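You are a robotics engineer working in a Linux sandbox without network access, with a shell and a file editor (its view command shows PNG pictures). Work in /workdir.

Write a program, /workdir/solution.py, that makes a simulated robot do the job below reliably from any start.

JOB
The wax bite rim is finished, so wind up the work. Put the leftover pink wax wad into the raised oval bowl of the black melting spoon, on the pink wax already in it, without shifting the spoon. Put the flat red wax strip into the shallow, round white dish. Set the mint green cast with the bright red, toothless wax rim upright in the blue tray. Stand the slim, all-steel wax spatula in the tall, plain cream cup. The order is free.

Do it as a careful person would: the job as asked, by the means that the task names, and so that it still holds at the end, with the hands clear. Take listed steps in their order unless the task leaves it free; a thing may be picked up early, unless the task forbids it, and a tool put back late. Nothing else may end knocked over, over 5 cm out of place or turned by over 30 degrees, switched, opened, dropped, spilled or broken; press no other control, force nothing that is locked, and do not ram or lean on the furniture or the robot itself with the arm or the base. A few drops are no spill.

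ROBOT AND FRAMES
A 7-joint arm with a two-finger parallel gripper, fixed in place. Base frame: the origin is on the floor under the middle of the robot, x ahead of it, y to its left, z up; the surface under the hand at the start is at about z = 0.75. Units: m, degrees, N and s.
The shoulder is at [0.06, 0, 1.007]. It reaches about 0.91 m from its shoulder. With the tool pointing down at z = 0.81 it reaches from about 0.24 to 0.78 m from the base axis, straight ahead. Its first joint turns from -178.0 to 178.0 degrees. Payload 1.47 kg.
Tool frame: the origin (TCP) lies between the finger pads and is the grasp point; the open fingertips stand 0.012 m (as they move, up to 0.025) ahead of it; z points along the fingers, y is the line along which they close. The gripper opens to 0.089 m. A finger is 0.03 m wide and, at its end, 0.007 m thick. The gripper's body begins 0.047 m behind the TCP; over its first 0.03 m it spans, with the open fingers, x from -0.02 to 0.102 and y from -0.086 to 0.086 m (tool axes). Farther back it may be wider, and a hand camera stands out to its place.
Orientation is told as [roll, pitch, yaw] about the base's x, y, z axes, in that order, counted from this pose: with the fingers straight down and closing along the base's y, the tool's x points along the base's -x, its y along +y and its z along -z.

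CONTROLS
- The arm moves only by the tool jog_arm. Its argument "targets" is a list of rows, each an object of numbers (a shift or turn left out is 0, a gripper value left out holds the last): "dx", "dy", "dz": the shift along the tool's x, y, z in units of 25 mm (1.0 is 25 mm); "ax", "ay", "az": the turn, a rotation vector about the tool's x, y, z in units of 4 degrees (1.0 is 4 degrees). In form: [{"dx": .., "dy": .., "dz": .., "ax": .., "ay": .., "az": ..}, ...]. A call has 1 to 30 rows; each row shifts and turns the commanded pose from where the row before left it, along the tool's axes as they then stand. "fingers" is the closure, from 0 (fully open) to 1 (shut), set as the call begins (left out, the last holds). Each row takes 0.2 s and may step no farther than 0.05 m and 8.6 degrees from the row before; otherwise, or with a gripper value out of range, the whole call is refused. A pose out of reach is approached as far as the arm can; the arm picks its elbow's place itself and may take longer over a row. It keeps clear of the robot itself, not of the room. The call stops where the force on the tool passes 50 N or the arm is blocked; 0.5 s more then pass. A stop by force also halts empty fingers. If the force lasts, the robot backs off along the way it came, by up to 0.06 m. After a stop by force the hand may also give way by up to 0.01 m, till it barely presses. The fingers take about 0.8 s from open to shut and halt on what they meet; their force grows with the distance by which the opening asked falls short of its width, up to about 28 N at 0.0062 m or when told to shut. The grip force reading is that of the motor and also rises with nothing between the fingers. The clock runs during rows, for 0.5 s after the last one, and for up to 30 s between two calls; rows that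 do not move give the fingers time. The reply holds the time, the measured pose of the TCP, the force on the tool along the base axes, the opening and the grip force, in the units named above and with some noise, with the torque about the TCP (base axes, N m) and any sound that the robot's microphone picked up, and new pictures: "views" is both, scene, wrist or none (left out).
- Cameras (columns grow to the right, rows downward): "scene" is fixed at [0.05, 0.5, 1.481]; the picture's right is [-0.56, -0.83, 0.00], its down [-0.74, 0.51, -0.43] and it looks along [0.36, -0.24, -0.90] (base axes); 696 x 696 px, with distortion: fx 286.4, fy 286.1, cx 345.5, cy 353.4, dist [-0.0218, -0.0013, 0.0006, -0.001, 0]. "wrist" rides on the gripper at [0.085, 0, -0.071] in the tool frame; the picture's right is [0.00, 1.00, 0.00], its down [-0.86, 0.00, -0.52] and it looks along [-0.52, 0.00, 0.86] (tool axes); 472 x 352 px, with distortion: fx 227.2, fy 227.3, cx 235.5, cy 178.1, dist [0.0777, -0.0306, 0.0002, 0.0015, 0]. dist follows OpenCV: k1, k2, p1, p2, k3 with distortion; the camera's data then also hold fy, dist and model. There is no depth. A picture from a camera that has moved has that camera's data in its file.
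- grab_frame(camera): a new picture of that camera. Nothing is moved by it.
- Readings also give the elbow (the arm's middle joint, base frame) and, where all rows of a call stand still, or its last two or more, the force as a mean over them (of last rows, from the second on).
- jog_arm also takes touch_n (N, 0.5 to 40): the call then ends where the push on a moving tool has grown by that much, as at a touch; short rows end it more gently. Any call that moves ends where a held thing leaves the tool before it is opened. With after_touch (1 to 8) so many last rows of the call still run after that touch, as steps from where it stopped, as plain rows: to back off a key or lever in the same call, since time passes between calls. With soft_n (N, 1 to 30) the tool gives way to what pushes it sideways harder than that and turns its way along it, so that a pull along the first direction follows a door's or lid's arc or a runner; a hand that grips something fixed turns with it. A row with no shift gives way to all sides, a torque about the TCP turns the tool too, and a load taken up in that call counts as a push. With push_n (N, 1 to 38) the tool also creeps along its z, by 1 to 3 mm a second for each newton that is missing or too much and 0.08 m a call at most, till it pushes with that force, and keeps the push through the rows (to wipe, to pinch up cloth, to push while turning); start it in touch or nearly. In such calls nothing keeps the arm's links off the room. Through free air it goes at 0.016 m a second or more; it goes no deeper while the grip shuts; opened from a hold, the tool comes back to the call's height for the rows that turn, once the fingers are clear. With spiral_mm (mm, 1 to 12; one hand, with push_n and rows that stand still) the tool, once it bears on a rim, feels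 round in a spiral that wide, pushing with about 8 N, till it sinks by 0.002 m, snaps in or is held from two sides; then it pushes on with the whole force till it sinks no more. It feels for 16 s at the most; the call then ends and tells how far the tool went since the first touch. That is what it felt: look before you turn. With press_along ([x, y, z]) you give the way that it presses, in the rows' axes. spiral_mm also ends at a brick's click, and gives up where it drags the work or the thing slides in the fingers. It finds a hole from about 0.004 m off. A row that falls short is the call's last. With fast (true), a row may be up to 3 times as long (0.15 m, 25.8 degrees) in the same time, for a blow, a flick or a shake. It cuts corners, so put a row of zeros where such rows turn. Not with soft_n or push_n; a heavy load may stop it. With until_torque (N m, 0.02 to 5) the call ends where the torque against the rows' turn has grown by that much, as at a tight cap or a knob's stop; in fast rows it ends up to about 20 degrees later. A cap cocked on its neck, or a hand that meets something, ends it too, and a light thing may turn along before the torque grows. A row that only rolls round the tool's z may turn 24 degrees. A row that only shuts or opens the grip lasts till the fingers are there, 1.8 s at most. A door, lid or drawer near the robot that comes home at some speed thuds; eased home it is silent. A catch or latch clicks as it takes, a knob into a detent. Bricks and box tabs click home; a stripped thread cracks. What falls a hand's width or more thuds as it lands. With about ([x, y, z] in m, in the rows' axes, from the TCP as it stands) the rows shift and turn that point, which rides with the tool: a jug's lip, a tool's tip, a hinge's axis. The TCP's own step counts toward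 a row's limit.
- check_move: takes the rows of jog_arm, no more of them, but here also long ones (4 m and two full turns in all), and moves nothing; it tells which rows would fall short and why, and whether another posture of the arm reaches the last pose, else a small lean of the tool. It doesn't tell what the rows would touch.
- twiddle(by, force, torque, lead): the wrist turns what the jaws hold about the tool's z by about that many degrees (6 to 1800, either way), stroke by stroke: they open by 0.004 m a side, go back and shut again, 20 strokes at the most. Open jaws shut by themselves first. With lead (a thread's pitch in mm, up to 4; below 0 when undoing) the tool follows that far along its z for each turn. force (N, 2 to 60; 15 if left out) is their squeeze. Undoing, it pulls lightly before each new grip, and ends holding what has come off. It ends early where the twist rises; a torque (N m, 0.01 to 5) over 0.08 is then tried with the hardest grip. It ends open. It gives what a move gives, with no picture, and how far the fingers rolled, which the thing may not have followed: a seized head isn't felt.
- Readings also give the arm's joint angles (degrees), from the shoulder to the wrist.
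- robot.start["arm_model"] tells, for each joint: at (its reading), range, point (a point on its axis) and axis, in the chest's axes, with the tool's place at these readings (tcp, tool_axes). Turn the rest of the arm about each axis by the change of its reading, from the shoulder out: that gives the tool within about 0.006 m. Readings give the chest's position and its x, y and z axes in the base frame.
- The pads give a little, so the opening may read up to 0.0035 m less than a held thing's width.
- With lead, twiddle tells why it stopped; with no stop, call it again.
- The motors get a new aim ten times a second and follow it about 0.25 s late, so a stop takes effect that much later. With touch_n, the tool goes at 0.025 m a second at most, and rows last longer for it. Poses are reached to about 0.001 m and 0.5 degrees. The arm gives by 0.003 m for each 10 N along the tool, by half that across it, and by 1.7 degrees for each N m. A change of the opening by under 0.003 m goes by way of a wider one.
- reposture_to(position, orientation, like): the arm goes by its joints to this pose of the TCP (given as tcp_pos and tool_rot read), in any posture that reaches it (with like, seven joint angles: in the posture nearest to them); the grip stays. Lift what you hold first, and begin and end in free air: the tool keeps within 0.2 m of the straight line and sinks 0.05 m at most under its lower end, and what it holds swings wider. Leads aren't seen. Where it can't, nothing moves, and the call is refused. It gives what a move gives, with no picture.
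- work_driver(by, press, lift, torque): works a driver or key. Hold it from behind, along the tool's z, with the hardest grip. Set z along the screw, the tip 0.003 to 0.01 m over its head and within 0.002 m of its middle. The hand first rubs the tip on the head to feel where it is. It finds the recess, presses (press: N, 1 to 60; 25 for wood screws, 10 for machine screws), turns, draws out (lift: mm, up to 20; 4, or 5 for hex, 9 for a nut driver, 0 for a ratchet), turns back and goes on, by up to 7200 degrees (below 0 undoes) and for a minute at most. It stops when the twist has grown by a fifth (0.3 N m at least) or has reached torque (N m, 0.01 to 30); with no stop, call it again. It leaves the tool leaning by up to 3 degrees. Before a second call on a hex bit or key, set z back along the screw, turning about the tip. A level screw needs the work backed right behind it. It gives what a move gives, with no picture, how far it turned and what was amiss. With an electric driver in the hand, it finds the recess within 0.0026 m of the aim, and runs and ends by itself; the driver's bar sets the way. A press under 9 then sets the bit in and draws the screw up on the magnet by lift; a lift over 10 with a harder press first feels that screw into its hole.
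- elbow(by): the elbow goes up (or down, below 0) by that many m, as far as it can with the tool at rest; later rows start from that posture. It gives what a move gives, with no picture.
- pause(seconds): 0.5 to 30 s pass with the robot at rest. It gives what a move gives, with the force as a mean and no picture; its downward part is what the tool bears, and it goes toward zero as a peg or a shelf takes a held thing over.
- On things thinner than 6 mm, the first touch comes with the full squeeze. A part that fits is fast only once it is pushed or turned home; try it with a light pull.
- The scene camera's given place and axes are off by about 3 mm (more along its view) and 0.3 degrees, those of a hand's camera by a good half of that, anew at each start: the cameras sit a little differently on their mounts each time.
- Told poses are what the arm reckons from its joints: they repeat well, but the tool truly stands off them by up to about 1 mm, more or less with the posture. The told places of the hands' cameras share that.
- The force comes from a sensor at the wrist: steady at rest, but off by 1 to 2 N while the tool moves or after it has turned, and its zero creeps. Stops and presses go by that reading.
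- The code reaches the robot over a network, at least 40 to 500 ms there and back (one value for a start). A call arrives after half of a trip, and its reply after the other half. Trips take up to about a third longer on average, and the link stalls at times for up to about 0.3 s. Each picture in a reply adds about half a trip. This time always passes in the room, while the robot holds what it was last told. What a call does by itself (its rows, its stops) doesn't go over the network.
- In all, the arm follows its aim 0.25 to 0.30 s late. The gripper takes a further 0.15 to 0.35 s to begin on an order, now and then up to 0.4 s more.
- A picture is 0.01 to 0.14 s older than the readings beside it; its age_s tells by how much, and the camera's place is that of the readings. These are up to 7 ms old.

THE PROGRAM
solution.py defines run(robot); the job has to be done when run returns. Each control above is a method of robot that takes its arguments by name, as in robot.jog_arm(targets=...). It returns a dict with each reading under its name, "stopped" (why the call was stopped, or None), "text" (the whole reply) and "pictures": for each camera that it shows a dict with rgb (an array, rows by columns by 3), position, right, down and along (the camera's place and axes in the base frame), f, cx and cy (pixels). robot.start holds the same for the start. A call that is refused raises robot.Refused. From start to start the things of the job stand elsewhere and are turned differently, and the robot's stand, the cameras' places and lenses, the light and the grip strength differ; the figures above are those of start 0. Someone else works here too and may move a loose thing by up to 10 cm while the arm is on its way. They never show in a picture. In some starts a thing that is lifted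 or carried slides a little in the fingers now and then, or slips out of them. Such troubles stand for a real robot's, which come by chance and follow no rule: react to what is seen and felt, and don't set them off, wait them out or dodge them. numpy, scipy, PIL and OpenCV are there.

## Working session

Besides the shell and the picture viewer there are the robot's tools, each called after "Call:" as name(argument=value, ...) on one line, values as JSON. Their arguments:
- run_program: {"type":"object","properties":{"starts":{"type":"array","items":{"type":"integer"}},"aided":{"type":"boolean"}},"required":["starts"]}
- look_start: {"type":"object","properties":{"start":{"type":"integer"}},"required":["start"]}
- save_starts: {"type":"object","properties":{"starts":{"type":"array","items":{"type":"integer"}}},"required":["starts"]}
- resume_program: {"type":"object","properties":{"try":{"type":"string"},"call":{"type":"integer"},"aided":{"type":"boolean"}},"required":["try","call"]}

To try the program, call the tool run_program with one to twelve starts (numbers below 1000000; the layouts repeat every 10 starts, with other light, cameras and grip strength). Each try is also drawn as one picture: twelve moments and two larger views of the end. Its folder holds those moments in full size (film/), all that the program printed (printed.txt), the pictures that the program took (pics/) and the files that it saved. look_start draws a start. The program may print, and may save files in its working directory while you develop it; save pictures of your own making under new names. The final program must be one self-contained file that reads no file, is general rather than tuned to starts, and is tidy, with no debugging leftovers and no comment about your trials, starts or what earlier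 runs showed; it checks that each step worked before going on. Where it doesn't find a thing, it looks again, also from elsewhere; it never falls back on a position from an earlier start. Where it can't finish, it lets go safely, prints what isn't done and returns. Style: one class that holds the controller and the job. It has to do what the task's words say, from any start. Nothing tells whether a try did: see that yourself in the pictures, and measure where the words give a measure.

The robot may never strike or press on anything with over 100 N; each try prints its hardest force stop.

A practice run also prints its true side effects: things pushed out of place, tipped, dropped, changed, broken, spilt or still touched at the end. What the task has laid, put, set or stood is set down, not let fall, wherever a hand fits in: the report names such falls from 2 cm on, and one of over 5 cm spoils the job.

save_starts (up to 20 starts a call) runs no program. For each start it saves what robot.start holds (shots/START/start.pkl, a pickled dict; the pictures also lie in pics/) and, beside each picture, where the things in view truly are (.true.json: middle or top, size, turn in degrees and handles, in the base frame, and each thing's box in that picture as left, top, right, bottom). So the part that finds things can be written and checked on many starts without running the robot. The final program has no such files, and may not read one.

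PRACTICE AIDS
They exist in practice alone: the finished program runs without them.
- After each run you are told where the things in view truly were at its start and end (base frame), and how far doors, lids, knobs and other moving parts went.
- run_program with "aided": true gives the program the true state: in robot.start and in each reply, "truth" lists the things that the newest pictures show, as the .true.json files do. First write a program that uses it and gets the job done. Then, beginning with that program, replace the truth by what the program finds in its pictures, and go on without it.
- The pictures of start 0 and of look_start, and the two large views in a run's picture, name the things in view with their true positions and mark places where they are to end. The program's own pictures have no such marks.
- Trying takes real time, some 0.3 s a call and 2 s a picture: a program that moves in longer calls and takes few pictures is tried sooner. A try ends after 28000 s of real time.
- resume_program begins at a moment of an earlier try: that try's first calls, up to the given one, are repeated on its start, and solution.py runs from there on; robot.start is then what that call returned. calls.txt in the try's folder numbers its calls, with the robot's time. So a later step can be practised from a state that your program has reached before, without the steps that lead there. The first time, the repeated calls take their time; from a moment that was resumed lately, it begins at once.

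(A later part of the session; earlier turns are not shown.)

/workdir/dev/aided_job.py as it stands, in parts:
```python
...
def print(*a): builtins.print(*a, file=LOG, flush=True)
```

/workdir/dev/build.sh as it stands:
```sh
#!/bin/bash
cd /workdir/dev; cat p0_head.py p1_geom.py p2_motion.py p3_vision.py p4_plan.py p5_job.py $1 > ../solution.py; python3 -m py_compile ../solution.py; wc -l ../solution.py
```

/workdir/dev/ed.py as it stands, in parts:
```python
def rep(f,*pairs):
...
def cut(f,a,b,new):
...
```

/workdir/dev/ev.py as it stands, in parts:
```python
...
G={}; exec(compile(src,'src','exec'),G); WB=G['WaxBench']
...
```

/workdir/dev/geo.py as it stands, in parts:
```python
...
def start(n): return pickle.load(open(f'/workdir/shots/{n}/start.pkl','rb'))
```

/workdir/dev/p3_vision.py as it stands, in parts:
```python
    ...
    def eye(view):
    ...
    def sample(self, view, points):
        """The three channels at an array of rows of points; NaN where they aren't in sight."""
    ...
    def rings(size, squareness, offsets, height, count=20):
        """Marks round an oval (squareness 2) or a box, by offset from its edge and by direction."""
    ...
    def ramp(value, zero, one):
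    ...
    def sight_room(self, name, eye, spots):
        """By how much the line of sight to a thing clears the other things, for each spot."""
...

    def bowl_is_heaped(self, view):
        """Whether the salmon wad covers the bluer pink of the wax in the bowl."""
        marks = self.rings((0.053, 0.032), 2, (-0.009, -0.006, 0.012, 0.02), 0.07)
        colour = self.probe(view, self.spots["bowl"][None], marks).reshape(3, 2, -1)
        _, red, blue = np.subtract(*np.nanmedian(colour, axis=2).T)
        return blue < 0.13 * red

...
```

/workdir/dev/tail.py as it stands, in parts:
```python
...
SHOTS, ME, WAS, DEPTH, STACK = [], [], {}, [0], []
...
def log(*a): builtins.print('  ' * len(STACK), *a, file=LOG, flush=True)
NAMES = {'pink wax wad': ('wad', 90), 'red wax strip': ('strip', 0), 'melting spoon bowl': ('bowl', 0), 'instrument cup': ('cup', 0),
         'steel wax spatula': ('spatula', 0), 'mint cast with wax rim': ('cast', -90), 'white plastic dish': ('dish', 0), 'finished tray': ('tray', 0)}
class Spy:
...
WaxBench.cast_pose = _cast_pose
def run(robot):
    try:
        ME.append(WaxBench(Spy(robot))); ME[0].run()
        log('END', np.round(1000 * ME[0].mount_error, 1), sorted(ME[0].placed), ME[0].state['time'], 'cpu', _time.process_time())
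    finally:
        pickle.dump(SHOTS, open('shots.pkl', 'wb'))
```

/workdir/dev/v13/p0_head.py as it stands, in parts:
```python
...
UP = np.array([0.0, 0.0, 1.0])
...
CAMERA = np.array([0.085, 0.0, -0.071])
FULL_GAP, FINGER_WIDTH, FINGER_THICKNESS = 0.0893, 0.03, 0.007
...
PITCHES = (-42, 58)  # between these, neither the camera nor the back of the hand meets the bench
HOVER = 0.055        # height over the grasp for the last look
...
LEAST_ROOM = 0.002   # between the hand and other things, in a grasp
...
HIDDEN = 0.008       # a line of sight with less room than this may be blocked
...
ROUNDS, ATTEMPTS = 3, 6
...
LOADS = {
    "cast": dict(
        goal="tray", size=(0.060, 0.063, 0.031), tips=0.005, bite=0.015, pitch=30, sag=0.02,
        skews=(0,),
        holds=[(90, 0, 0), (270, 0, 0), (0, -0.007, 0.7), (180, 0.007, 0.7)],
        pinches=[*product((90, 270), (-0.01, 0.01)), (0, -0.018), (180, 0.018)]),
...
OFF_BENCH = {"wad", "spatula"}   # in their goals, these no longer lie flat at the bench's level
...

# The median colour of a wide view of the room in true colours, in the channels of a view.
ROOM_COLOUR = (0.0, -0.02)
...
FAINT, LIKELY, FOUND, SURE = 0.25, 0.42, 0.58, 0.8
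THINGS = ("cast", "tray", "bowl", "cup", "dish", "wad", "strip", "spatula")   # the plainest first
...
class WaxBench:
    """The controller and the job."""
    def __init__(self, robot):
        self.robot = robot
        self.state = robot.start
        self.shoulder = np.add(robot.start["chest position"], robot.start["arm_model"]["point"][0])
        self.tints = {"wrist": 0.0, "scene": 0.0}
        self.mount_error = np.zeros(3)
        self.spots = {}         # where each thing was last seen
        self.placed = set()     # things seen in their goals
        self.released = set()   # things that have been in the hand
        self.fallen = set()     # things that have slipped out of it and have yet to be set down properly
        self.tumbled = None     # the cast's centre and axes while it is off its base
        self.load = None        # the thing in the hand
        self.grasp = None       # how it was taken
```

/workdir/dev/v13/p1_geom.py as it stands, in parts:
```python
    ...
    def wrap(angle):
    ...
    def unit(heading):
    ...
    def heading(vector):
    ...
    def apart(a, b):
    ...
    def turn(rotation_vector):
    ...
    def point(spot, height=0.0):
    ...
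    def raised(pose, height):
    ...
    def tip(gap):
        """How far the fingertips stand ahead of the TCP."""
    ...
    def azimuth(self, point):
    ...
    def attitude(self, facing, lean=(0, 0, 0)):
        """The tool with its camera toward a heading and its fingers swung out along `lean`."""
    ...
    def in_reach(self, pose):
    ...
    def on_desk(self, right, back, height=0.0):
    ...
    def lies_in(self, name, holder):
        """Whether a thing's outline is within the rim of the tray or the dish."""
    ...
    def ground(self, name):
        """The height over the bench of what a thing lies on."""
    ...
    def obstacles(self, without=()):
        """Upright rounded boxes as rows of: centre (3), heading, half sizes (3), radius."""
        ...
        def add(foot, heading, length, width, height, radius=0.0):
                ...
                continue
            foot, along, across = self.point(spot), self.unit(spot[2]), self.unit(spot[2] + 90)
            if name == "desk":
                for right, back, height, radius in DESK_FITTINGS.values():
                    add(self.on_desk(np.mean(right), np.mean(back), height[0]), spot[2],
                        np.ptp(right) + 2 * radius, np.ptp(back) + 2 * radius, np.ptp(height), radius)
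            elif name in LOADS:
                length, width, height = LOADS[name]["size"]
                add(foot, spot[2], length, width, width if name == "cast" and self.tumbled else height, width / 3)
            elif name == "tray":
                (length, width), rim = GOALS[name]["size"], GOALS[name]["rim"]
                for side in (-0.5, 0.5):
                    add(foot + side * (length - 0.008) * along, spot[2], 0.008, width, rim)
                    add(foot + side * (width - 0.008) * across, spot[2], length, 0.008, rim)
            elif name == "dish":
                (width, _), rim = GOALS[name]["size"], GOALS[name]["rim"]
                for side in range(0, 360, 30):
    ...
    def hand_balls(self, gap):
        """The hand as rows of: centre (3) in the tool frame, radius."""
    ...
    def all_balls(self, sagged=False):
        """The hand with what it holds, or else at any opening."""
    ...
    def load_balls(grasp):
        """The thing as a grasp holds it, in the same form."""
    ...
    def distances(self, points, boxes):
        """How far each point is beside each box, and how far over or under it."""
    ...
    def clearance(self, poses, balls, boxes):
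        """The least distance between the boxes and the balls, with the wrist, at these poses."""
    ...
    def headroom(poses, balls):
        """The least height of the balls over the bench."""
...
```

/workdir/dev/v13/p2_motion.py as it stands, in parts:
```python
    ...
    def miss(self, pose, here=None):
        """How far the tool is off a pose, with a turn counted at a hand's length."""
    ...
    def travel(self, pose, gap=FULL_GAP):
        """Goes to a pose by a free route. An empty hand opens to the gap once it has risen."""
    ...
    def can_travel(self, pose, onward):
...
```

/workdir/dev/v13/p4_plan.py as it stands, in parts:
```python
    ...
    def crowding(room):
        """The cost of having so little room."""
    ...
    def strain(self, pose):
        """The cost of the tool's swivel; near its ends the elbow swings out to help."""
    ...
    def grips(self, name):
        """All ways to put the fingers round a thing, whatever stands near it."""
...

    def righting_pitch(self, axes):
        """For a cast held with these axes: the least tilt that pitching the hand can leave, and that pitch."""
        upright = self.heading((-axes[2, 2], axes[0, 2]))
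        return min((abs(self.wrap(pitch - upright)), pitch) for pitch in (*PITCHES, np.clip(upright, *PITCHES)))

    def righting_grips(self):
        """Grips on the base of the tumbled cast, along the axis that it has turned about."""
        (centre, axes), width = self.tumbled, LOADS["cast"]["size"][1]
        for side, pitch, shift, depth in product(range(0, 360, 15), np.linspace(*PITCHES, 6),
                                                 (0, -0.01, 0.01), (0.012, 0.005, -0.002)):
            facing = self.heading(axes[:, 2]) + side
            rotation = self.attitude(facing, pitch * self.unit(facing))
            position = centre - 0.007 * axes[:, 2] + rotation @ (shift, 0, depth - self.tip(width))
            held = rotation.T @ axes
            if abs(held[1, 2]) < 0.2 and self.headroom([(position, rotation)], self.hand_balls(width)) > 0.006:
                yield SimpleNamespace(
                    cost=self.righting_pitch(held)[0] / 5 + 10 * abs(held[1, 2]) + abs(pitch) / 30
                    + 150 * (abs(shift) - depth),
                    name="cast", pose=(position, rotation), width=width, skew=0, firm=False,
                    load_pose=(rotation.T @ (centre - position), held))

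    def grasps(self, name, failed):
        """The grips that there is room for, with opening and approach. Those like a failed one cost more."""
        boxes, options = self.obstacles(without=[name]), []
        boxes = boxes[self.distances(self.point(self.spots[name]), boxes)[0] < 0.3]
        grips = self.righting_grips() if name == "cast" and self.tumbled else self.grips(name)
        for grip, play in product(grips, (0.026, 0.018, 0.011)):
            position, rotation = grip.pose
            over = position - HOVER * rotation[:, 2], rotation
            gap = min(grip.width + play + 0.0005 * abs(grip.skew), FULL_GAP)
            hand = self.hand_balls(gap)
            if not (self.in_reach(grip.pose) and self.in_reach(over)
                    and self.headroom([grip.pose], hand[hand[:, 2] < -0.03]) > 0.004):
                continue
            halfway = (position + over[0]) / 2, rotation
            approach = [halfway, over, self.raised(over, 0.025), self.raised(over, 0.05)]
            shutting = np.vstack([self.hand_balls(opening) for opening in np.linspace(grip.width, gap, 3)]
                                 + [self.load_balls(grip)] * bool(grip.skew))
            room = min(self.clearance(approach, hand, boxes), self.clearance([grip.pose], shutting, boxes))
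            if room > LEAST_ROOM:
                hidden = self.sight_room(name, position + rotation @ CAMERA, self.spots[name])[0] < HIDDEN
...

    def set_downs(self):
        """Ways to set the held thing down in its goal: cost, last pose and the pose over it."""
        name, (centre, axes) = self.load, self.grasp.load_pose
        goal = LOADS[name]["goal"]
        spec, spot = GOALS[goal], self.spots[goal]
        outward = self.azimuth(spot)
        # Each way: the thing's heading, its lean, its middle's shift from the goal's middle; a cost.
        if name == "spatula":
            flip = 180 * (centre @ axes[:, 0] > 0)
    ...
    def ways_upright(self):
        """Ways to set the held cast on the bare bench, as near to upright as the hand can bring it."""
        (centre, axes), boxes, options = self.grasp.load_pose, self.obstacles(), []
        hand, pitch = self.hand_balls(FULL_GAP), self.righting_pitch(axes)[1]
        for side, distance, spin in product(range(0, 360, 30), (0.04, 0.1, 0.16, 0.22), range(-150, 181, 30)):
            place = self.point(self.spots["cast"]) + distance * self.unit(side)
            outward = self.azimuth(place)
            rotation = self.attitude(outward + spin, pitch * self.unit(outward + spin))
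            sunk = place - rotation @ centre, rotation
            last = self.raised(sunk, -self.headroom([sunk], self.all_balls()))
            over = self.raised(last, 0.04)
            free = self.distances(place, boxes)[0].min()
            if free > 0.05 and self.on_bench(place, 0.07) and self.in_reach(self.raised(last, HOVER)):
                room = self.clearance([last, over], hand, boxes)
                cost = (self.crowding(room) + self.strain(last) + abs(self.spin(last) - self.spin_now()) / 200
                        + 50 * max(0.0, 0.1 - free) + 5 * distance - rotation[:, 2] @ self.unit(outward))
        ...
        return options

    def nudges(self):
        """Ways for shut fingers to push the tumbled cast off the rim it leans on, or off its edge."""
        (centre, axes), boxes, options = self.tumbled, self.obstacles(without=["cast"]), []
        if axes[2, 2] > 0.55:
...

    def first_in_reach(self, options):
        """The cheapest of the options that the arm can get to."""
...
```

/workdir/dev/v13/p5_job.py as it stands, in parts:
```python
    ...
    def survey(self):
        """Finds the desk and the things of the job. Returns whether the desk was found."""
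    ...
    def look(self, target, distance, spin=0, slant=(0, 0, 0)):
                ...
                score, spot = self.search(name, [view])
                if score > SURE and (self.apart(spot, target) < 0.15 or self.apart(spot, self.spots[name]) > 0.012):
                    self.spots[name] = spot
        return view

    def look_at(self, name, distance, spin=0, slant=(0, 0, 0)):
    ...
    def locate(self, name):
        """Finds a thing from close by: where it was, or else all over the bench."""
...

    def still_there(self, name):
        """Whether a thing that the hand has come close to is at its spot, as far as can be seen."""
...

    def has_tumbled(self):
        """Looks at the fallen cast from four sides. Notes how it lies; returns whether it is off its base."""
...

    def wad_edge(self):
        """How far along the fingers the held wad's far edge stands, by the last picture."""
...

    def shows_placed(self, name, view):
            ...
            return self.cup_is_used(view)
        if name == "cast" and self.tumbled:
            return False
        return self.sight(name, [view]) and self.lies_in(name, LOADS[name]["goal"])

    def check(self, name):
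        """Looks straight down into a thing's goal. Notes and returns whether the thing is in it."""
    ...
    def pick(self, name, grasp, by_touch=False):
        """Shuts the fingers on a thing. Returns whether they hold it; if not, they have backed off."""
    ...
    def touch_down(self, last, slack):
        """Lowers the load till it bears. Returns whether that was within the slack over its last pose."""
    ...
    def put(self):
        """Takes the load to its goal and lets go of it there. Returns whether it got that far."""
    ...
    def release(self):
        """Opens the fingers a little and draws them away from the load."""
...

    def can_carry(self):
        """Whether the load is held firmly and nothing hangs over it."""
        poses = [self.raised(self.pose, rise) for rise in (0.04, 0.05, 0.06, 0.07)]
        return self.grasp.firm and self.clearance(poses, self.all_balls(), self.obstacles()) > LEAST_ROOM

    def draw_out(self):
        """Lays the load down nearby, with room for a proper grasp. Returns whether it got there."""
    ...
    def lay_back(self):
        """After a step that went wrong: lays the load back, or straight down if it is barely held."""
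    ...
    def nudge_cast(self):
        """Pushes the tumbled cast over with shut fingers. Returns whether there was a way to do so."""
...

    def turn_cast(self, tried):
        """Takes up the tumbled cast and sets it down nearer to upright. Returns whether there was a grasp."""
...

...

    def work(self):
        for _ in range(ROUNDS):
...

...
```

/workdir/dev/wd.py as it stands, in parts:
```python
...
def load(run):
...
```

```bash
cd /workdir/dev; cat ed.py; cat > /tmp/e.py <<'E'
import sys; sys.path.insert(0,'/workdir/dev')
from ed import *
rep('p0_head.py','''# The median colour''','''# The corners of the wad's hull, in mm from its middle, and the roll and pitch at which it can rest.
WAD_CORNERS = [(-19, -5, -3), (-19, -5, 2), (-18, 9, 2), (-17, -3, 7), (-16, -4, -9), (-16, 7, -7), (-16, 10, 5),
               (-16, 11, -2), (-15, -10, 0), (-15, -8, 6), (-14, -9, -7), (-14, 12, 2), (-6, 12, 6), (-5, -10, 7),
               (-4, 10, -9), (-1, -12, -8), (6, 12, -8), (7, 13, 2), (9, 12, 5), (10, -11, -8), (11, -12, -4),
               (12, -3, 9), (13, 4, 9), (14, -10, -6), (14, -10, 2), (16, 10, 3), (17, 9, -2), (18, 0, 6),
               (18, 2, -8), (19, 0, -7), (19, 6, 2), (20, 1, -3)]
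WAD_RESTS = [(0, 0), (105, -3), (153, 5), (183, -7), (203, 1), (292, -7)]

# The median colour''',
'''        self.tumbled = None     # the cast's centre and axes while it is off its base
''','''        self.tumbled = {}       # the centre and axes of things that are off their base
''',
'''        self.placed = set() ''','''        self.noticed = set()    # things plainly seen of late
        self.placed = set() ''')
rep('p1_geom.py','''width if name == "cast" and self.tumbled else height''','''width if name in self.tumbled else height''')
rep('p3_vision.py','''    def bowl_is_heaped(''','''    def wad_tangents(self, view, centre):
        """The normals of planes through the camera that touch the wad's outline all round."""
        sight = self.eye(view) - centre
        across = np.linalg.svd([sight])[2][1:]
        grid, middle = np.dstack(np.mgrid[-0.036:0.036:240j, -0.036:0.036:240j]) @ across, np.s_[90:150, 90:150]
        wax = np.nan_to_num(self.wax(self.sample(view, centre + grid)))
        patches = cv2.connectedComponents(np.uint8(wax >= 0.5 * np.percentile(wax[middle], 75)))[1]
        inside = grid[patches == 1 + np.bincount(patches[middle].ravel())[1:].argmax()]
        spokes = self.rings((2, 2), 2, [0], 0, 24)[0, :, :2] @ across
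        return spokes - np.outer((inside @ spokes.T).max(0), -sight) / (sight @ sight)

    def wad_pose(self, views):
        """The best fit of the wad at its spot, whichever side it rests on: (score, centre, axes)."""
        foot = self.point(self.spots["wad"], self.ground("wad"))
        centre = foot + UP * LOADS["wad"]["size"][2] / 2
        angles = [(*rest, heading) for rest, heading in product(WAD_RESTS, range(0, 360, 2))]
        rotations = Rotation.from_euler("xyz", angles, degrees=True).as_matrix()
        corners, scores = rotations @ np.transpose(WAD_CORNERS) / 1000, 0.02 * rotations[:, 2, 2]
        for view in views:
            normals = self.wad_tangents(view, centre)
            misses = np.fft.rfft(normals @ (self.eye(view) - centre) - (normals @ corners).max(2))
            misses[:, :2] = 0   # the outline's shape counts, not its blur or its place in the picture
            scores += self.ramp(abs(np.fft.irfft(misses)), 0.0012, 0).mean(1) / len(views)
        best = scores.argmax()
        return scores[best], foot - UP * corners[best, 2].min(), rotations[best]

    def bowl_is_heaped(''',
'''spokes - np.outer((inside @ spokes.T).max(0), -sight)''','''spokes + np.outer((inside @ spokes.T).max(0), sight)''')
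cut('p4_plan.py','    def righting_pitch(','    def set_downs(','''    def righting_pitch(self, axes):
        """For a thing held with these axes: the least tilt that pitching the hand can leave, and that pitch."""
        upright = self.heading((-axes[2, 2], axes[0, 2]))
        return min((abs(self.wrap(pitch - upright)), pitch) for pitch in (*PITCHES, np.clip(upright, *PITCHES)))

    def righting_grips(self, name):
        """Grips along the axis that a tumbled thing has turned about: on the cast's base or the wad's ends."""
        (centre, axes), size = self.tumbled[name], LOADS[name]["size"]
        if name == "cast":
            middle, width, least = centre - 0.007 * axes[:, 2], size[1], 0.006
            facings = self.heading(axes[:, 2]) + np.arange(0, 360, 15)
        else:
            middle, width, least = centre, size[0], 0.003
            facings = self.heading(axes[:, 0]) + np.array([90, 270])
        for facing, pitch, shift, depth in product(facings, np.linspace(*PITCHES, 6),
                                                   (0, -0.01, 0.01), (0.012, 0.005, -0.002)):
            rotation = self.attitude(facing, pitch * self.unit(facing))
            position = middle + rotation @ (shift, 0, depth - self.tip(width))
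            held = rotation.T @ axes
            if abs(held[1, 2]) < 0.2 and self.headroom([(position, rotation)], self.hand_balls(width)) > least:
                yield SimpleNamespace(
                    cost=self.righting_pitch(held)[0] / 5 + 10 * abs(held[1, 2]) + abs(pitch) / 30
                    + 150 * (abs(shift) - depth),
                    name=name, pose=(position, rotation), width=width, skew=0, firm=False,
                    load_pose=(rotation.T @ (centre - position), held))

    def grasps(self, name, grips, failed):
        """The grips that there is room for, with opening and approach. Those like a failed one cost more."""
        boxes, options = self.obstacles(without=[name]), []
        boxes = boxes[self.distances(self.point(self.spots[name]), boxes)[0] < 0.3]
        for grip, play in product(grips, (0.026, 0.018, 0.011)):
            position, rotation = grip.pose
            over = position - HOVER * rotation[:, 2], rotation
            gap = min(grip.width + play + 0.0005 * abs(grip.skew), FULL_GAP)
            hand = self.hand_balls(gap)
            if not (self.in_reach(grip.pose) and self.in_reach(over)
                    and self.headroom([grip.pose], hand[hand[:, 2] < -0.03]) > 0.004):
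                continue
            halfway = (position + over[0]) / 2, rotation
            approach = [halfway, over, self.raised(over, 0.025), self.raised(over, 0.05)]
            shutting = np.vstack([self.hand_balls(opening) for opening in np.linspace(grip.width, gap, 3)]
                                 + [self.load_balls(grip)] * bool(grip.skew))
            room = min(self.clearance(approach, hand, boxes), self.clearance([grip.pose], shutting, boxes))
            if room > LEAST_ROOM:
                hidden = self.sight_room(name, position + rotation @ CAMERA, self.spots[name])[0] < HIDDEN
                cost = (grip.cost + self.crowding(room) + hidden + 80 * (0.026 - play) + self.strain(over)
                        + sum(self.ramp(self.miss(grip.pose, other.pose), 0.08, 0) for other in failed))
                options.append(SimpleNamespace(**{**vars(grip), "cost": cost, "over": over, "gap": gap}))
        return options

''')
rep('p4_plan.py','set the held cast on the bare','set the held thing on the bare','''options = self.tumbled, self''','''options = self.tumbled["cast"], self''')
rep('p5_job.py','''                if score > SURE and (self.apart(spot, target) < 0.15 or self.apart(spot, self.spots[name]) > 0.012):
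                    self.spots[name] = spot
''','''                if score > SURE:
                    self.noticed.add(name)
                    if self.apart(spot, target) < 0.15 or self.apart(spot, self.spots[name]) > 0.012:
                        self.spots[name] = spot
''','''    def still_there(''','''    def size_up(self, name, others):
        """Finds a thing, and makes sure of those others that are near enough to have been put in the way."""
        self.noticed.clear()
        if not self.locate(name):
            return False
        for other in others:
            unsure = other in self.spots.keys() - self.noticed - self.released - {name}
            if unsure and self.apart(self.spots[other], self.spots[name]) < 0.22:
                self.locate(other)
        return True

    def still_there(''','''        if name == "cast" and self.tumbled:
            return False
        return self.sight(name, [view]) and''','''        return name not in self.tumbled and self.sight(name, [view]) and''',
'''    def can_carry(self):
        """Whether the load is held firmly and nothing hangs over it."""''','''    def can_lift(self):
        """Whether nothing hangs over the hand and its load."""''','return self.grasp.firm and self.clearance','return self.clearance')
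cut('p5_job.py','    def has_tumbled(','    def wad_edge(','''    def has_tumbled(self, name):
        """Looks at a fallen thing from four sides. Notes how it lies; returns whether it is off its base."""
        self.shift(UP * 0.05)
        if name == "wad" and not self.locate(name) or name not in self.spots:
            return False
        distance, slant, fit = (0.25, 35, self.cast_pose) if name == "cast" else (0.15, 45, self.wad_pose)
        outward = self.azimuth(self.spots[name])
        score, centre, axes = fit([self.look_at(name, distance, spin, -slant * self.unit(outward + spin))
                                   for spin in (-135, -45, 45, 135)])
        self.tumbled.pop(name, None)
        if score > FOUND:
            self.spots[name] = np.append(centre[:2], self.heading(axes[:, 0]))
            if axes[2, 2] < np.cos(np.radians(20)):
                self.tumbled[name] = centre, axes
        return name in self.tumbled

''')
cut('p5_job.py','    def turn_cast(','    def work(','''    def turn_over(self, name, tried):
        """Takes up a tumbled thing and sets it down nearer to upright. Returns whether there was a grasp."""
        grasp = self.first_in_reach(self.grasps(name, self.righting_grips(name), tried))
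        if not grasp:
            return False
        tried.append(grasp)
        if self.pick(name, grasp, by_touch=True) and not self.can_lift():
            self.draw_out()
        way = self.load and self.shift(UP * 0.02) and self.first_in_reach(self.ways_upright())
        if way and self.travel(way.over) and self.touch_down(way.pose, 0.05) and self.load:
            self.release()
        self.lay_back()
        return True

    def set_upright(self, name):
        """Gets the cast or the wad back on its base after a fall."""
        tried = []
        for attempt in range(ATTEMPTS + 1):
            if not self.has_tumbled(name) or attempt == ATTEMPTS:
                return
            if not (name == "cast" and self.nudge_cast() or self.turn_over(name, tried)):
                return

    # ------------------------------------------------------------------ the job

    def move(self, name):
        """Brings one thing to its place, and begins again if it is moved away or slips."""
        goal, failed = LOADS[name]["goal"], []
        for attempt in range(ATTEMPTS):
            if name in self.fallen & OFF_BENCH and self.locate(goal) and self.check(name):
                return
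            if name in self.fallen & {"cast", "wad"}:
                self.set_upright(name)
            others = THINGS if failed else ["cup"]
            if name == "cast" and name in self.tumbled or not self.size_up(goal, others):
                return
            wanted = self.size_up(name, others) and (name in self.fallen or not self.lies_in(name, goal))
            grasp = wanted and self.first_in_reach(self.grasps(name, self.grips(name), failed))
            if not grasp:
                self.check(name)
                return
            if not self.pick(name, grasp, by_touch=len(failed) >= 2):
                failed.append(grasp)
            elif grasp.firm and self.can_lift() and (name not in self.tumbled or attempt > ATTEMPTS / 2):
                if self.put() and self.check(name):
                    return
            elif not self.draw_out():
                failed.append(grasp)
            if self.load:
                failed.append(grasp)
                self.lay_back()

''')
E
python3 /tmp/e.py; cat > w5.py <<'E'
from wd import *
for run in sys.argv[1:]:
    R=load(run)
    for k in sorted({r['k'] for r in R}):
        rs=[r for r in R if r['k']==k]; w=rs[0]['w']; t=[r['t'] for r in rs if r['t']][0]; out=[]
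        keep=G['WAD_RESTS'][:]
        for rest in keep:
            G['WAD_RESTS'][:]=[rest]; out.append(w.wad_pose([r['view'] for r in rs[:4]]))
        G['WAD_RESTS'][:]=keep
        b=max(out,key=lambda o:o[0]); tl=np.degrees(np.arccos(b[2][2,2]))
        print(run[9:],k,'true',t['tilt'],'fit %.0f'%tl,np.round([o[0] for o in out],2),np.round(1000*(b[1]-t['centre'])),'WRONG'*(abs(tl-t['tilt'])>5))
E
sed -i "s/'WRONG'\*(abs(tl-t\['tilt'\])>5)/'WRONG'*bool(abs(tl-t['tilt'])>5)/" w5.py
OMP_NUM_THREADS=1 python3 w5.py 030_start7 030_start4 030_start9
```

```text
def rep(f,*pairs):
    s=open(f).read()
    for a,b in zip(pairs[::2],pairs[1::2]):
        assert s.count(a)==1,(f,s.count(a),a)
        s=s.replace(a,b)
    open(f,'w').write(s)
def cut(f,a,b,new):
    s=open(f).read(); i=s.index(a); j=s.index(b,i) if b else len(s)
    open(f,'w').write(s[:i]+new+s[j:])
7 1 true 0 fit 0 [0.83 0.41 0.53 0.52 0.51 0.45] [-0.  0. -1.] 
7 2 true 0 fit 0 [0.86 0.49 0.48 0.42 0.48 0.53] [-0.  1. -1.] 
7 3 true 0 fit 0 [0.87 0.49 0.5  0.43 0.47 0.52] [-1.  1. -1.] 
7 4 true 0 fit 0 [0.87 0.46 0.52 0.43 0.47 0.51] [-1.  0. -1.] 
7 5 true 0 fit 0 [0.88 0.47 0.51 0.43 0.47 0.49] [ 0. -0. -1.] 
7 6 true 0 fit 0 [0.88 0.48 0.49 0.4  0.47 0.5 ] [-0.  0. -1.] 
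7 7 true 0 fit 0 [0.87 0.47 0.47 0.42 0.45 0.51] [-1.  1. -1.] 
7 8 true 0 fit 0 [0.89 0.47 0.47 0.44 0.45 0.52] [-0.  0. -1.] 
7 9 true 0 fit 0 [0.88 0.46 0.47 0.42 0.47 0.48] [ 1.  1. -1.] 
7 10 true 69 fit 68 [0.53 0.54 0.35 0.35 0.46 0.8 ] [-1. -1.  0.] 
7 11 true 0 fit 0 [0.84 0.45 0.48 0.4  0.46 0.46] [-1.  1. -1.] 
7 12 true 0 fit 0 [0.87 0.47 0.47 0.41 0.45 0.46] [-2.  0. -1.] 
7 13 true 0 fit 0 [0.87 0.44 0.47 0.4  0.49 0.49] [-1.  0. -1.] 
4 1 true 0 fit 0 [0.76 0.39 0.52 0.48 0.51 0.41] [-0.  1. -1.] 
4 2 true 0 fit 0 [0.88 0.46 0.47 0.43 0.48 0.48] [-0.  1. -1.] 
4 3 true 172 fit 172 [0.47 0.34 0.44 0.77 0.48 0.36] [-0.  0. -0.] 
4 4 true 151 fit 153 [0.5  0.37 0.74 0.46 0.44 0.37] [0. 1. 1.] 
4 5 true 151 fit 153 [0.49 0.35 0.74 0.48 0.46 0.37] [-1.  1.  1.] 
4 6 true 172 fit 172 [0.46 0.37 0.42 0.8  0.44 0.38] [-1. -0. -0.] 
4 7 true 172 fit 172 [0.46 0.38 0.44 0.84 0.43 0.38] [-1.  0. -0.] 
4 8 true 104 fit 105 [0.44 0.81 0.3  0.32 0.37 0.52] [-0.  1.  1.] 
4 9 true 172 fit 172 [0.46 0.35 0.44 0.81 0.45 0.37] [-0.  1. -0.] 
4 10 true 0 fit 0 [0.87 0.44 0.45 0.42 0.49 0.51] [ 0.  0. -1.] 
4 11 true 0 fit 0 [0.87 0.41 0.47 0.41 0.48 0.49] [ 0. -0. -1.] 
4 12 true 0 fit 0 [0.86 0.42 0.48 0.43 0.47 0.48] [-0. -0. -1.] 
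4 13 true 0 fit 0 [0.86 0.41 0.49 0.47 0.48 0.48] [ 0.  1. -1.] 
9 1 true 0 fit 0 [0.78 0.54 0.57 0.59 0.54 0.53] [ 1. -1. -1.] 
9 2 true 172 fit 172 [0.45 0.34 0.45 0.73 0.46 0.41] [ 2. -0. -0.] 
9 3 true 172 fit 172 [0.47 0.35 0.45 0.74 0.45 0.39] [ 1. -0. -0.] 
9 4 true 0 fit 0 [0.68 0.39 0.46 0.39 0.39 0.44] [ 2. -1. -1.] 
9 5 true 0 fit 0 [0.75 0.44 0.46 0.43 0.42 0.44] [ 1. -1. -1.] 
9 6 true 0 fit 0 [0.79 0.43 0.47 0.42 0.41 0.43] [ 1. -0. -1.] 
9 7 true 157 fit 157 [0.49 0.42 0.45 0.46 0.73 0.42] [-1. -0.  0.] 
9 8 true 0 fit 0 [0.75 0.41 0.46 0.39 0.4  0.4 ] [ 1. -0. -1.] 
9 9 true 0 fit 0 [0.75 0.39 0.48 0.38 0.42 0.42] [ 1. -0. -1.] 
9 10 true 69 fit 68 [0.54 0.55 0.36 0.39 0.48 0.75] [-1. -1.  0.] 
9 11 true 172 fit 172 [0.48 0.34 0.45 0.76 0.44 0.36] [ 0. -0. -0.] 
9 12 true 104 fit 105 [0.46 0.71 0.34 0.31 0.39 0.46] [-0. -0.  1.] 
9 13 true 172 fit 172 [0.48 0.35 0.44 0.76 0.46 0.37] [ 0. -1. -0.] 
```

```bash
cd /workdir/dev; sed -i 's/can_carry/can_lift/; s/turn_cast/turn_over/' tail.py; python3 - <<'E'
s=open('tail.py').read()
s=s.replace('''def run(robot):''','''_wp = WaxBench.wad_pose
WAD = []
def _wad_pose(w, views):
    r = _wp(w, views)
    tr = [(t['centre'], t['tilt']) for S in SHOTS[-4:] for t in S[1].get('truth', []) if NAMES.get(t['name'], [0])[0] == 'wad'][-1:]
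    log('!! wad_pose %.2f' % r[0], np.round(r[1], 3), 'tilt %.0f' % np.degrees(np.arccos(min(r[2][2, 2], 1))), 'truth', tr, '#%d' % (len(SHOTS) - 1))
    k = len(WAD) // 4
    WAD.extend((k, 0, 0, S[1], dict(w.spots), w.mount_error, dict(w.tints)) for S in SHOTS[-4:]); pickle.dump(WAD, open('wad.pkl', 'wb'))
    return r
WaxBench.wad_pose = _wad_pose
def run(robot):''')
open('tail.py','w').write(s)
t=s[:s.index('def run(robot):')]+'''def run(robot):
    ME.append(WaxBench(Spy(robot))); w = ME[0]; w.survey()
    rng = np.random.default_rng(int(robot.start['pictures']['scene']['f'] * 1000))
    try:
        w.released.add('wad')
        for k in range(9):
            if not w.size_up('wad', THINGS): break
            cands = [w.on_desk(rng.uniform(-.4, .2), rng.uniform(-.12, .14)) for _ in range(300)]
            free = [w.distances(p, w.obstacles(without=['wad']))[0].min() for p in cands]
            cands = [p for p, f in zip(cands, free) if 0.045 < f < 0.08 and w.apart(p, w.shoulder) < 0.64]
            g = w.first_in_reach(w.grasps('wad', w.grips('wad'), []))
            if not (g and w.pick('wad', g, True)): continue
            if not w.can_lift(): w.draw_out(); continue
            w.shift(UP * 0.02)
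            for home in cands:
                roll = rng.uniform(42, 62) * rng.choice((-1, 1)); h = rng.uniform(0.05, 0.09)
                r = w.attitude(w.azimuth(home) + rng.uniform(-120, 120)); r = w.turn(roll * r[:, 0]) @ r
                h = max(h, 0.02 + 0.05 - w.headroom([(home + UP * 0.05, r)], w.all_balls())); P = (home + UP * h, r)
                if w.load and w.in_reach(P) and w.clearance([P, w.raised(P, .05)], w.all_balls(), w.obstacles()) > 0.02 and w.can_travel(P, P): break
            w.travel(P); log('!! ---- drop roll %.0f h %.3f' % (roll, h))
            if w.load: w.release()
            w.fallen.add('wad'); w.set_upright('wad')
        log('END', w.state['time'])
    finally:
        pickle.dump(SHOTS, open('shots.pkl', 'wb'))
'''
open('tail8.py','w').write(t)
E
./build.sh tail8.py
```

```text
1668 ../solution.py
```

Call:
run_program(starts=[3,15,26], aided=true)

```text
start 3: the program ran to its end; ended at 1006 s after 493 calls; force stops 0; side effects: none; picture: runs/033_start3/film.png
truly, at the start (base frame, m): pink wax wad middle [0.149, 0.301, 0.76], turned 55.0 degrees; melting spoon bowl top [0.387, 0.282, 0.815], turned -45.0 degrees; red wax strip middle [0.409, 0.145, 0.752], turned -120.0 degrees; white plastic dish middle [0.209, 0.672, 0.758], turned -11.0 degrees; mint cast with wax rim middle [0.407, 0.521, 0.766], turned 171.0 degrees; finished tray top [0.116, 0.45, 0.754], turned -170.0 degrees; steel wax spatula middle [0.474, 0.363, 0.754], turned 111.0 degrees; instrument cup middle [0.528, 0.189, 0.798], turned -121.0 degrees; white note middle [0.656, 0.392, 1.012], turned -45.0 degrees; torch head middle [0.69, 0.23, 0.828], turned -45.0 degrees; wax melting spoon middle [0.351, 0.313, 0.787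], turned -45.0 degrees; cream note middle [0.504, 0.536, 1.012], turned -45.0 degrees; alcohol torch bottle middle [0.689, 0.231, 0.807], turned -45.0 degrees; wick holder middle [0.554, 0.457, 0.777], turned -45.0 degrees; beige note middle [0.452, 0.598, 1.012], turned -45.0 degrees; cream study cast middle [0.635, 0.549, 1.074], turned -31.0 degrees
truly, at the end (base frame, m): pink wax wad middle [0.261, 0.565, 0.76], turned -142.0 degrees; white plastic dish middle [0.209, 0.672, 0.758], turned -11.0 degrees; mint cast with wax rim middle [0.407, 0.521, 0.766], turned 171.0 degrees; finished tray top [0.116, 0.45, 0.754], turned -170.0 degrees; steel wax spatula middle [0.474, 0.363, 0.754], turned 111.0 degrees; instrument cup middle [0.528, 0.189, 0.798], turned -121.0 degrees; grey phone stand middle [0.353, 0.719, 0.766], turned -51.0 degrees; blue job tray middle [0.116, 0.45, 0.765], turned -170.0 degrees; tooth case lid middle [0.465, 0.596, 0.78], turned to -0.0 degrees (shut 0.0, open 150.0); tooth case middle [0.465, 0.596, 0.772], turned -41.0 degrees; tooth case lid middle [0.465, 0.595, 0.765], turned to -0.0 degrees (shut 0.0, open 150.0); tooth case middle [0.465, 0.595, 0.757], turned -42.0 degrees; bagged cast middle [0.443, 0.69, 0.796], turned 105.0 degrees; bagged cast middle [0.443, 0.678, 0.766], turned -25.0 degrees; black phone middle [0.277, 0.801, 0.829], turned -1.0 degrees; tooth case lid middle [0.494, 0.601, 0.796], turned to -0.0 degrees (shut 0.0, open 150.0)
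truly, parts that move: tooth case lid turns from 0 (shut) to 150 (open) degrees: -0 at the start, -0 to -0 on the way, -0 at the end; tooth case lid turns from 0 (shut) to 150 (open) degrees: -0 at the start, -0 to -0 on the way, -0 at the end; tooth case lid turns from 0 (shut) to 150 (open) degrees: -0 at the start, -0 to -0 on the way, -0 at the end; tooth case lid turns from 0 (shut) to 150 (open) degrees: -0 at the start, -0 to -0 on the way, -0 at the end; tooth case lid turns from 0 (shut) to 150 (open) degrees: -0 at the start, -0 to -0 on the way, -0 at the end; tooth case lid turns from 0 (shut) to 150 (open) degrees: -0 at the start, -0 to -0 on the way, -0 at the end; tooth case lid turns from 0 (shut) to 150 (open) degrees: -0 at the start, -0 to -0 on the way, -0 at the end; tooth case lid turns from 0 (shut) to 150 (open) degrees: -0 at the start, -0 to -0 on the way, -0 at the end
Lost the hold on the wad; it will be taken up anew.
Lost the hold on the wad; it will be taken up anew.
Lost the hold on the wad; it will be taken up anew.

start 15: the program ran to its end; ended at 1061 s after 482 calls; force stops 0; side effects: none; picture: runs/033_start15/film.png
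truly, at the start (base frame, m): pink wax wad middle [0.298, 0.51, 0.76], turned -51.0 degrees; melting spoon bowl top [0.422, 0.317, 0.815], turned -45.0 degrees; red wax strip middle [0.428, 0.393, 0.752], turned -64.0 degrees; white plastic dish middle [0.23, 0.717, 0.758], turned -97.0 degrees; mint cast with wax rim middle [0.419, 0.526, 0.766], turned 79.0 degrees; finished tray top [0.109, 0.518, 0.754], turned 34.0 degrees; steel wax spatula middle [0.526, 0.41, 0.754], turned 153.0 degrees; instrument cup middle [0.479, 0.234, 0.798], turned -135.0 degrees; blue job tray middle [0.109, 0.518, 0.765], turned 34.0 degrees
truly, at the end (base frame, m): pink wax wad middle [0.226, 0.475, 0.76], turned -172.0 degrees; melting spoon bowl top [0.422, 0.317, 0.815], turned -45.0 degrees; red wax strip middle [0.428, 0.393, 0.752], turned -64.0 degrees; white plastic dish middle [0.23, 0.717, 0.758], turned -97.0 degrees; mint cast with wax rim middle [0.419, 0.526, 0.766], turned 79.0 degrees; steel wax spatula middle [0.526, 0.41, 0.754], turned 153.0 degrees; instrument cup middle [0.479, 0.234, 0.798], turned -135.0 degrees; blue job tray middle [0.109, 0.518, 0.765], turned 34.0 degrees; wax melting spoon middle [0.387, 0.349, 0.787], turned -45.0 degrees; oilcloth mat middle [0.533, 0.505, 0.75], turned -45.0 degrees; tooth case lid middle [0.5, 0.631, 0.78], turned to -0.0 degrees (shut 0.0, open 150.0); tooth case middle [0.5, 0.631, 0.772], turned -41.0 degrees; tooth case lid middle [0.5, 0.631, 0.765], turned to -0.0 degrees (shut 0.0, open 150.0); tooth case middle [0.501, 0.631, 0.757], turned -42.0 degrees; grey phone stand middle [0.389, 0.755, 0.766], turned -51.0 degrees; tooth case lid middle [0.53, 0.636, 0.796], turned to -0.0 degrees (shut 0.0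, open 150.0)
truly, parts that move: tooth case lid turns from 0 (shut) to 150 (open) degrees: -0 at the start, -0 to -0 on the way, -0 at the end; tooth case lid turns from 0 (shut) to 150 (open) degrees: -0 at the start, -0 to -0 on the way, -0 at the end; tooth case lid turns from 0 (shut) to 150 (open) degrees: -0 at the start, -0 to -0 on the way, -0 at the end; tooth case lid turns from 0 (shut) to 150 (open) degrees: -0 at the start, -0 to -0 on the way, -0 at the end; tooth case lid turns from 0 (shut) to 150 (open) degrees: -0 at the start, -0 to -0 on the way, -0 at the end; tooth case lid turns from 0 (shut) to 150 (open) degrees: -0 at the start, -0 to -0 on the way, -0 at the end; tooth case lid turns from 0 (shut) to 150 (open) degrees: -0 at the start, -0 to -0 on the way, -0 at the end; tooth case lid turns from 0 (shut) to 150 (open) degrees: -0 at the start, -0 to -0 on the way, -0 at the end

start 26: the program ran to its end; ended at 744 s after 360 calls; force stops 0; side effects: none; picture: runs/033_start26/film.png
truly, at the start (base frame, m): pink wax wad middle [0.264, 0.4, 0.76], turned 60.0 degrees; melting spoon bowl top [0.422, 0.317, 0.815], turned -45.0 degrees; red wax strip middle [0.305, 0.441, 0.752], turned -112.0 degrees; white plastic dish middle [0.22, 0.716, 0.758], turned -116.0 degrees; mint cast with wax rim middle [0.449, 0.505, 0.766], turned 28.0 degrees; finished tray top [0.116, 0.496, 0.754], turned -21.0 degrees; steel wax spatula middle [0.542, 0.363, 0.754], turned 125.0 degrees; instrument cup middle [0.424, 0.15, 0.798], turned 91.0 degrees; wax melting spoon middle [0.387, 0.349, 0.787], turned -45.0 degrees; torch head middle [0.725, 0.265, 0.828], turned -45.0 degrees
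truly, at the end (base frame, m): pink wax wad middle [0.511, 0.258, 0.76], turned 156.0 degrees; melting spoon bowl top [0.422, 0.317, 0.815], turned -45.0 degrees; red wax strip middle [0.305, 0.441, 0.752], turned -112.0 degrees; white plastic dish middle [0.22, 0.716, 0.758], turned -116.0 degrees; mint cast with wax rim middle [0.45, 0.505, 0.766], turned 28.0 degrees; finished tray top [0.116, 0.496, 0.754], turned -21.0 degrees; steel wax spatula middle [0.542, 0.363, 0.754], turned 125.0 degrees; instrument cup middle [0.424, 0.15, 0.798], turned 91.0 degrees; wax melting spoon middle [0.387, 0.349, 0.787], turned -45.0 degrees; torch head middle [0.725, 0.265, 0.828], turned -45.0 degrees; alcohol torch bottle middle [0.725, 0.266, 0.807], turned -45.0 degrees; oilcloth mat middle [0.533, 0.506, 0.75], turned -45.0 degrees; wick holder middle [0.59, 0.492, 0.777], turned -45.0 degrees; steel spirit lamp middle [0.59, 0.492, 0.767], turned -45.0 degrees; teal lighter middle [0.712, 0.436, 0.757], turned 76.0 degrees; white note middle [0.691, 0.427, 1.012], turned -45.0 degrees
truly, parts that move: tooth case lid turns from 0 (shut) to 150 (open) degrees: -0 at the start, -0 to -0 on the way, -0 at the end; tooth case lid turns from 0 (shut) to 150 (open) degrees: -0 at the start, -0 to -0 on the way, -0 at the end; tooth case lid turns from 0 (shut) to 150 (open) degrees: -0 at the start, -0 to -0 on the way, -0 at the end; tooth case lid turns from 0 (shut) to 150 (open) degrees: -0 at the start, -0 to -0 on the way, -0 at the end
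Lost the hold on the wad; it will be taken up anew.
Lost the hold on the wad; it will be taken up anew.
```

```bash
cd /workdir/dev; ./lq.sh 033 | grep -v "pink wax wad"
```

```text
== 033_start15 
!! ---- drop roll -51 h 0.072
!! wad_pose 0.69 [0.625 0.315 0.759] tilt 0 truth [([0.625, 0.315, 0.761], 0)] #16
has_tumbled wad -> False z 0.8238 gap 0.0888
!! ---- drop roll -57 h 0.089
!! wad_pose 0.36 [0.301 0.406 0.759] tilt 0 truth [([0.302, 0.406, 0.759], 172)] #25
has_tumbled wad -> False z 0.851 gap 0.0888
way 0 of 285 cost 8.0 spin -40 lean 5 gap 0.052 w 0.026 PINCH x 0.014
!! ---- drop roll -60 h 0.068
!! wad_pose 0.66 [0.352 0.496 0.759] tilt 172 truth [([0.352, 0.497, 0.759], 170)] #34
way 0 of 18 cost 22.4 spin -95 lean 58 gap 0.066 w 0.040 PINCH x -0.010
lay_back  ... t 305.6
lay_back  -> None z 0.8342 gap 0.048
!! wad_pose 0.81 [0.223 0.398 0.759] tilt 0 truth [([0.224, 0.397, 0.76], 0)] #41
has_tumbled wad -> False z 0.8242 gap 0.0888
!! ---- drop roll -46 h 0.061
!! wad_pose 0.87 [0.293 0.429 0.759] tilt 0 truth [([0.293, 0.428, 0.76], 0)] #50
has_tumbled wad -> False z 0.8238 gap 0.0888
!! ---- drop roll 46 h 0.072
!! wad_pose 0.77 [0.255 0.569 0.759] tilt 0 truth [([0.256, 0.569, 0.76], 0)] #59
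has_tumbled wad -> False z 0.8232 gap 0.0888
!! ---- drop roll -55 h 0.079
!! wad_pose 0.77 [0.173 0.435 0.759] tilt 172 truth [([0.174, 0.435, 0.759], 172)] #68
way 0 of 54 cost 21.8 spin -56 lean 42 gap 0.058 w 0.040 PINCH x 0.010
lay_back  ... t 620.4
lay_back  -> None z 0.8263 gap 0.0519
!! wad_pose 0.87 [0.209 0.406 0.759] tilt 0 truth [([0.209, 0.406, 0.76], 0)] #75
has_tumbled wad -> False z 0.824 gap 0.0888
!! ---- drop roll 58 h 0.061
!! wad_pose 0.69 [0.31  0.534 0.759] tilt 172 truth [([0.31, 0.534, 0.759], 172)] #84
way 0 of 75 cost 21.0 spin -34 lean 58 gap 0.066 w 0.040 PINCH x -0.010
lay_back  ... t 782.0
lay_back  -> None z 0.8331 gap 0.048
!! wad_pose 0.80 [0.226 0.42  0.763] tilt 68 truth [([0.226, 0.419, 0.763], 69)] #90
way 0 of 132 cost 0.9 spin -132 lean 22 gap 0.066 w 0.040 PINCH x 0.000
lay_back  ... t 857.5
lay_back  -> None z 0.8282 gap 0.0543
!! short 864.8 ['out of reach, approached as far as the arm can: row 5 (row 5: joint 1 at its end (1 is at the shoulder)
!! travel failed 0.024410272803537653 [175.7, -16.8, -87.6, 101.0, 149.6, -53.1, -153.8]
!! wad_pose 0.83 [0.223 0.412 0.759] tilt 0 truth [([0.223, 0.412, 0.76], 0)] #96
has_tumbled wad -> False z 0.824 gap 0.0888
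!! ---- drop roll -46 h 0.055
!! wad_pose 0.84 [0.238 0.441 0.759] tilt 0 truth [([0.239, 0.441, 0.76], 0)] #105
has_tumbled wad -> False z 0.8239 gap 0.0888
!! ---- drop roll 51 h 0.070
!! wad_pose 0.84 [0.225 0.475 0.759] tilt 0 truth [([0.226, 0.475, 0.76], 0)] #115
has_tumbled wad -> False z 0.8237 gap 0.0885
END 1060.7
== 033_start26 Lost the hold on the wad; it will be taken up anew.
Lost the hold on the wad; it will be taken up anew.
!! 73.4 stopped in row 2: the held thing left the tool;   [0.263, 0.3981, 0.7994] 0.0
!! travel failed 0.04337544935508919 [62.1, 67.0, 12.6, 34.7, -19.6, 98.7, -94.8]
!! ---- drop roll 44 h 0.079
!! wad_pose 0.79 [0.262 0.398 0.759] tilt 0 truth [([0.262, 0.399, 0.76], 0)] #16
has_tumbled wad -> False z 0.8243 gap 0.0889
!! 142.8 stopped in row 2: the held thing left the tool;   [0.2627, 0.397, 0.8] 0.0
!! travel failed 0.21079460504395975 [50.1, 11.8, 12.7, 133.6, -4.3, 34.9, -78.2]
!! ---- drop roll 61 h 0.078
!! wad_pose 0.77 [0.261 0.398 0.759] tilt 0 truth [([0.261, 0.398, 0.76], 0)] #25
has_tumbled wad -> False z 0.8233 gap 0.0884
!! ---- drop roll -59 h 0.071
!! wad_pose 0.70 [0.25  0.631 0.76 ] tilt 157 truth [([0.249, 0.633, 0.76], 157)] #35
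way 0 of 49 cost 20.8 spin 107 lean 22 gap 0.051 w 0.040 PINCH x 0.010
lay_back  ... t 280.0
lay_back  -> None z 0.8266 gap 0.0497
!! wad_pose 0.39 [0.303 0.586 0.759] tilt 0 truth [([0.304, 0.588, 0.763], 70)] #41
has_tumbled wad -> False z 0.8236 gap 0.0884
!! ---- drop roll 44 h 0.082
!! wad_pose 0.70 [0.394 0.514 0.759] tilt 172 truth [([0.395, 0.515, 0.76], 172)] #50
!! NO WAY 0
turn_over wad -> False z 0.8235 gap 0.0889
way 0 of 171 cost 7.0 spin 82 lean 0 gap 0.052 w 0.026 PINCH x -0.014
!! ---- drop roll 51 h 0.080
!! wad_pose 0.77 [0.181 0.629 0.759] tilt 0 truth [([0.18, 0.63, 0.76], 0)] #59
has_tumbled wad -> False z 0.824 gap 0.0889
!! ---- drop roll -54 h 0.072
!! wad_pose 0.80 [0.252 0.626 0.759] tilt 0 truth [([0.252, 0.627, 0.76], 0)] #66
has_tumbled wad -> False z 0.8237 gap 0.0889
!! ---- drop roll 49 h 0.056
!! wad_pose 0.78 [0.232 0.613 0.759] tilt 0 truth [([0.232, 0.616, 0.76], 0)] #74
has_tumbled wad -> False z 0.8235 gap 0.0884
!! ---- drop roll -50 h 0.056
!! wad_pose 0.63 [0.364 0.511 0.759] tilt 0 truth [([0.365, 0.512, 0.761], 0)] #82
has_tumbled wad -> False z 0.8237 gap 0.0889
!! ---- drop roll 45 h 0.067
!! wad_pose 0.77 [0.511 0.256 0.759] tilt 0 truth [([0.511, 0.258, 0.76], 0)] #91
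has_tumbled wad -> False z 0.8515 gap 0.0889
END 744.3
== 033_start3 Lost the hold on the wad; it will be taken up anew.
Lost the hold on the wad; it will be taken up anew.
Lost the hold on the wad; it will be taken up anew.
!! ---- drop roll -53 h 0.082
!! wad_pose 0.66 [0.342 0.456 0.76 ] tilt 157 truth [([0.342, 0.457, 0.76], 157)] #16
way 0 of 120 cost 15.0 spin 65 lean 42 gap 0.066 w 0.040 PINCH x 0.010
lay_back  ... t 148.8
lay_back  -> None z 0.8274 gap 0.0533
!! wad_pose 0.70 [0.3   0.514 0.759] tilt 0 truth [([0.299, 0.513, 0.761], 0)] #23
has_tumbled wad -> False z 0.8232 gap 0.0889
!! ---- drop roll -60 h 0.058
!! wad_pose 0.84 [0.127 0.563 0.759] tilt 0 truth [([0.127, 0.563, 0.76], 0)] #32
has_tumbled wad -> False z 0.8245 gap 0.0889
!! ---- drop roll -43 h 0.074
!! wad_pose 0.79 [0.199 0.548 0.759] tilt 0 truth [([0.199, 0.547, 0.76], 0)] #41
has_tumbled wad -> False z 0.8239 gap 0.0889
!! ---- drop roll 43 h 0.065
!! wad_pose 0.81 [0.305 0.432 0.759] tilt 0 truth [([0.305, 0.431, 0.76], 0)] #49
has_tumbled wad -> False z 0.8226 gap 0.0889
!! 428.6 stopped in row 9: the held thing left the tool;   [0.2519, 0.5514, 0.8028] 0.0
!! travel failed 0.15589170337013442 [70.1, 40.7, 10.5, 87.2, -29.9, 66.4, 25.0]
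!! ---- drop roll -53 h 0.055
!! wad_pose 0.72 [0.301 0.518 0.759] tilt 0 truth [([0.301, 0.518, 0.761], 0)] #59
has_tumbled wad -> False z 0.8238 gap 0.0889
!! ---- drop roll -47 h 0.056
!! wad_pose 0.69 [0.414 0.371 0.759] tilt 0 truth [([0.414, 0.372, 0.761], 3)] #69
has_tumbled wad -> False z 0.8225 gap 0.0889
!! ---- drop roll 53 h 0.068
!! wad_pose 0.77 [-0.021  0.59   0.759] tilt 172 truth [([-0.021, 0.589, 0.759], 172)] #78
way 0 of 69 cost 22.0 spin -125 lean 22 gap 0.066 w 0.040 PINCH x -0.000
lay_back  ... t 647.7
lay_back  -> None z 0.8281 gap 0.0512
!! wad_pose 0.69 [0.292 0.503 0.759] tilt 0 truth [([0.292, 0.503, 0.761], 0)] #85
has_tumbled wad -> False z 0.8243 gap 0.0889
!! ---- drop roll -45 h 0.087
!! wad_pose 0.81 [0.068 0.577 0.759] tilt 172 truth [([0.069, 0.575, 0.759], 172)] #95
way 0 of 72 cost 22.2 spin -139 lean 22 gap 0.066 w 0.040 PINCH x 0.000
!! 780.2 stopped in row 8: the held thing left the tool;   [0.1229, 0.5773, 0.8058] 0.0
!! travel failed 0.19025833653333427 [113.9, 28.8, -30.9, 118.3, 62.7, 23.6, 61.4]
lay_back  ... t 780.2
lay_back  -> None z 0.8058 gap 0.0
!! wad_pose 0.80 [0.083 0.581 0.759] tilt 172 truth [([0.082, 0.58, 0.759], 172)] #102
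way 0 of 69 cost 22.9 spin 44 lean 22 gap 0.066 w 0.040 PINCH x 0.000
!! 835.0 stopped in row 10: the held thing left the tool;  [0.1482, 0.5915, 0.8066] 0.0
!! travel failed 0.17412535331926365 [109.8, 36.2, -27.1, 101.6, -2.3, 41.3, -23.1]
lay_back  ... t 835.0
lay_back  -> None z 0.8066 gap 0.0
!! wad_pose 0.68 [0.158 0.605 0.76 ] tilt 157 truth [([0.159, 0.604, 0.76], 157)] #109
way 0 of 66 cost 17.3 spin 3 lean 38 gap 0.066 w 0.040 PINCH x -0.000
lay_back  ... t 902.1
lay_back  -> None z 0.841 gap 0.0489
!! wad_pose 0.69 [0.296 0.535 0.759] tilt 0 truth [([0.295, 0.535, 0.761], 0)] #116
has_tumbled wad -> False z 0.8238 gap 0.0889
!! ---- drop roll -56 h 0.089
!! wad_pose 0.47 [0.261 0.566 0.759] tilt 0 truth [([0.261, 0.565, 0.76], 0)] #125
has_tumbled wad -> False z 0.8244 gap 0.0889
END 1006.0
```

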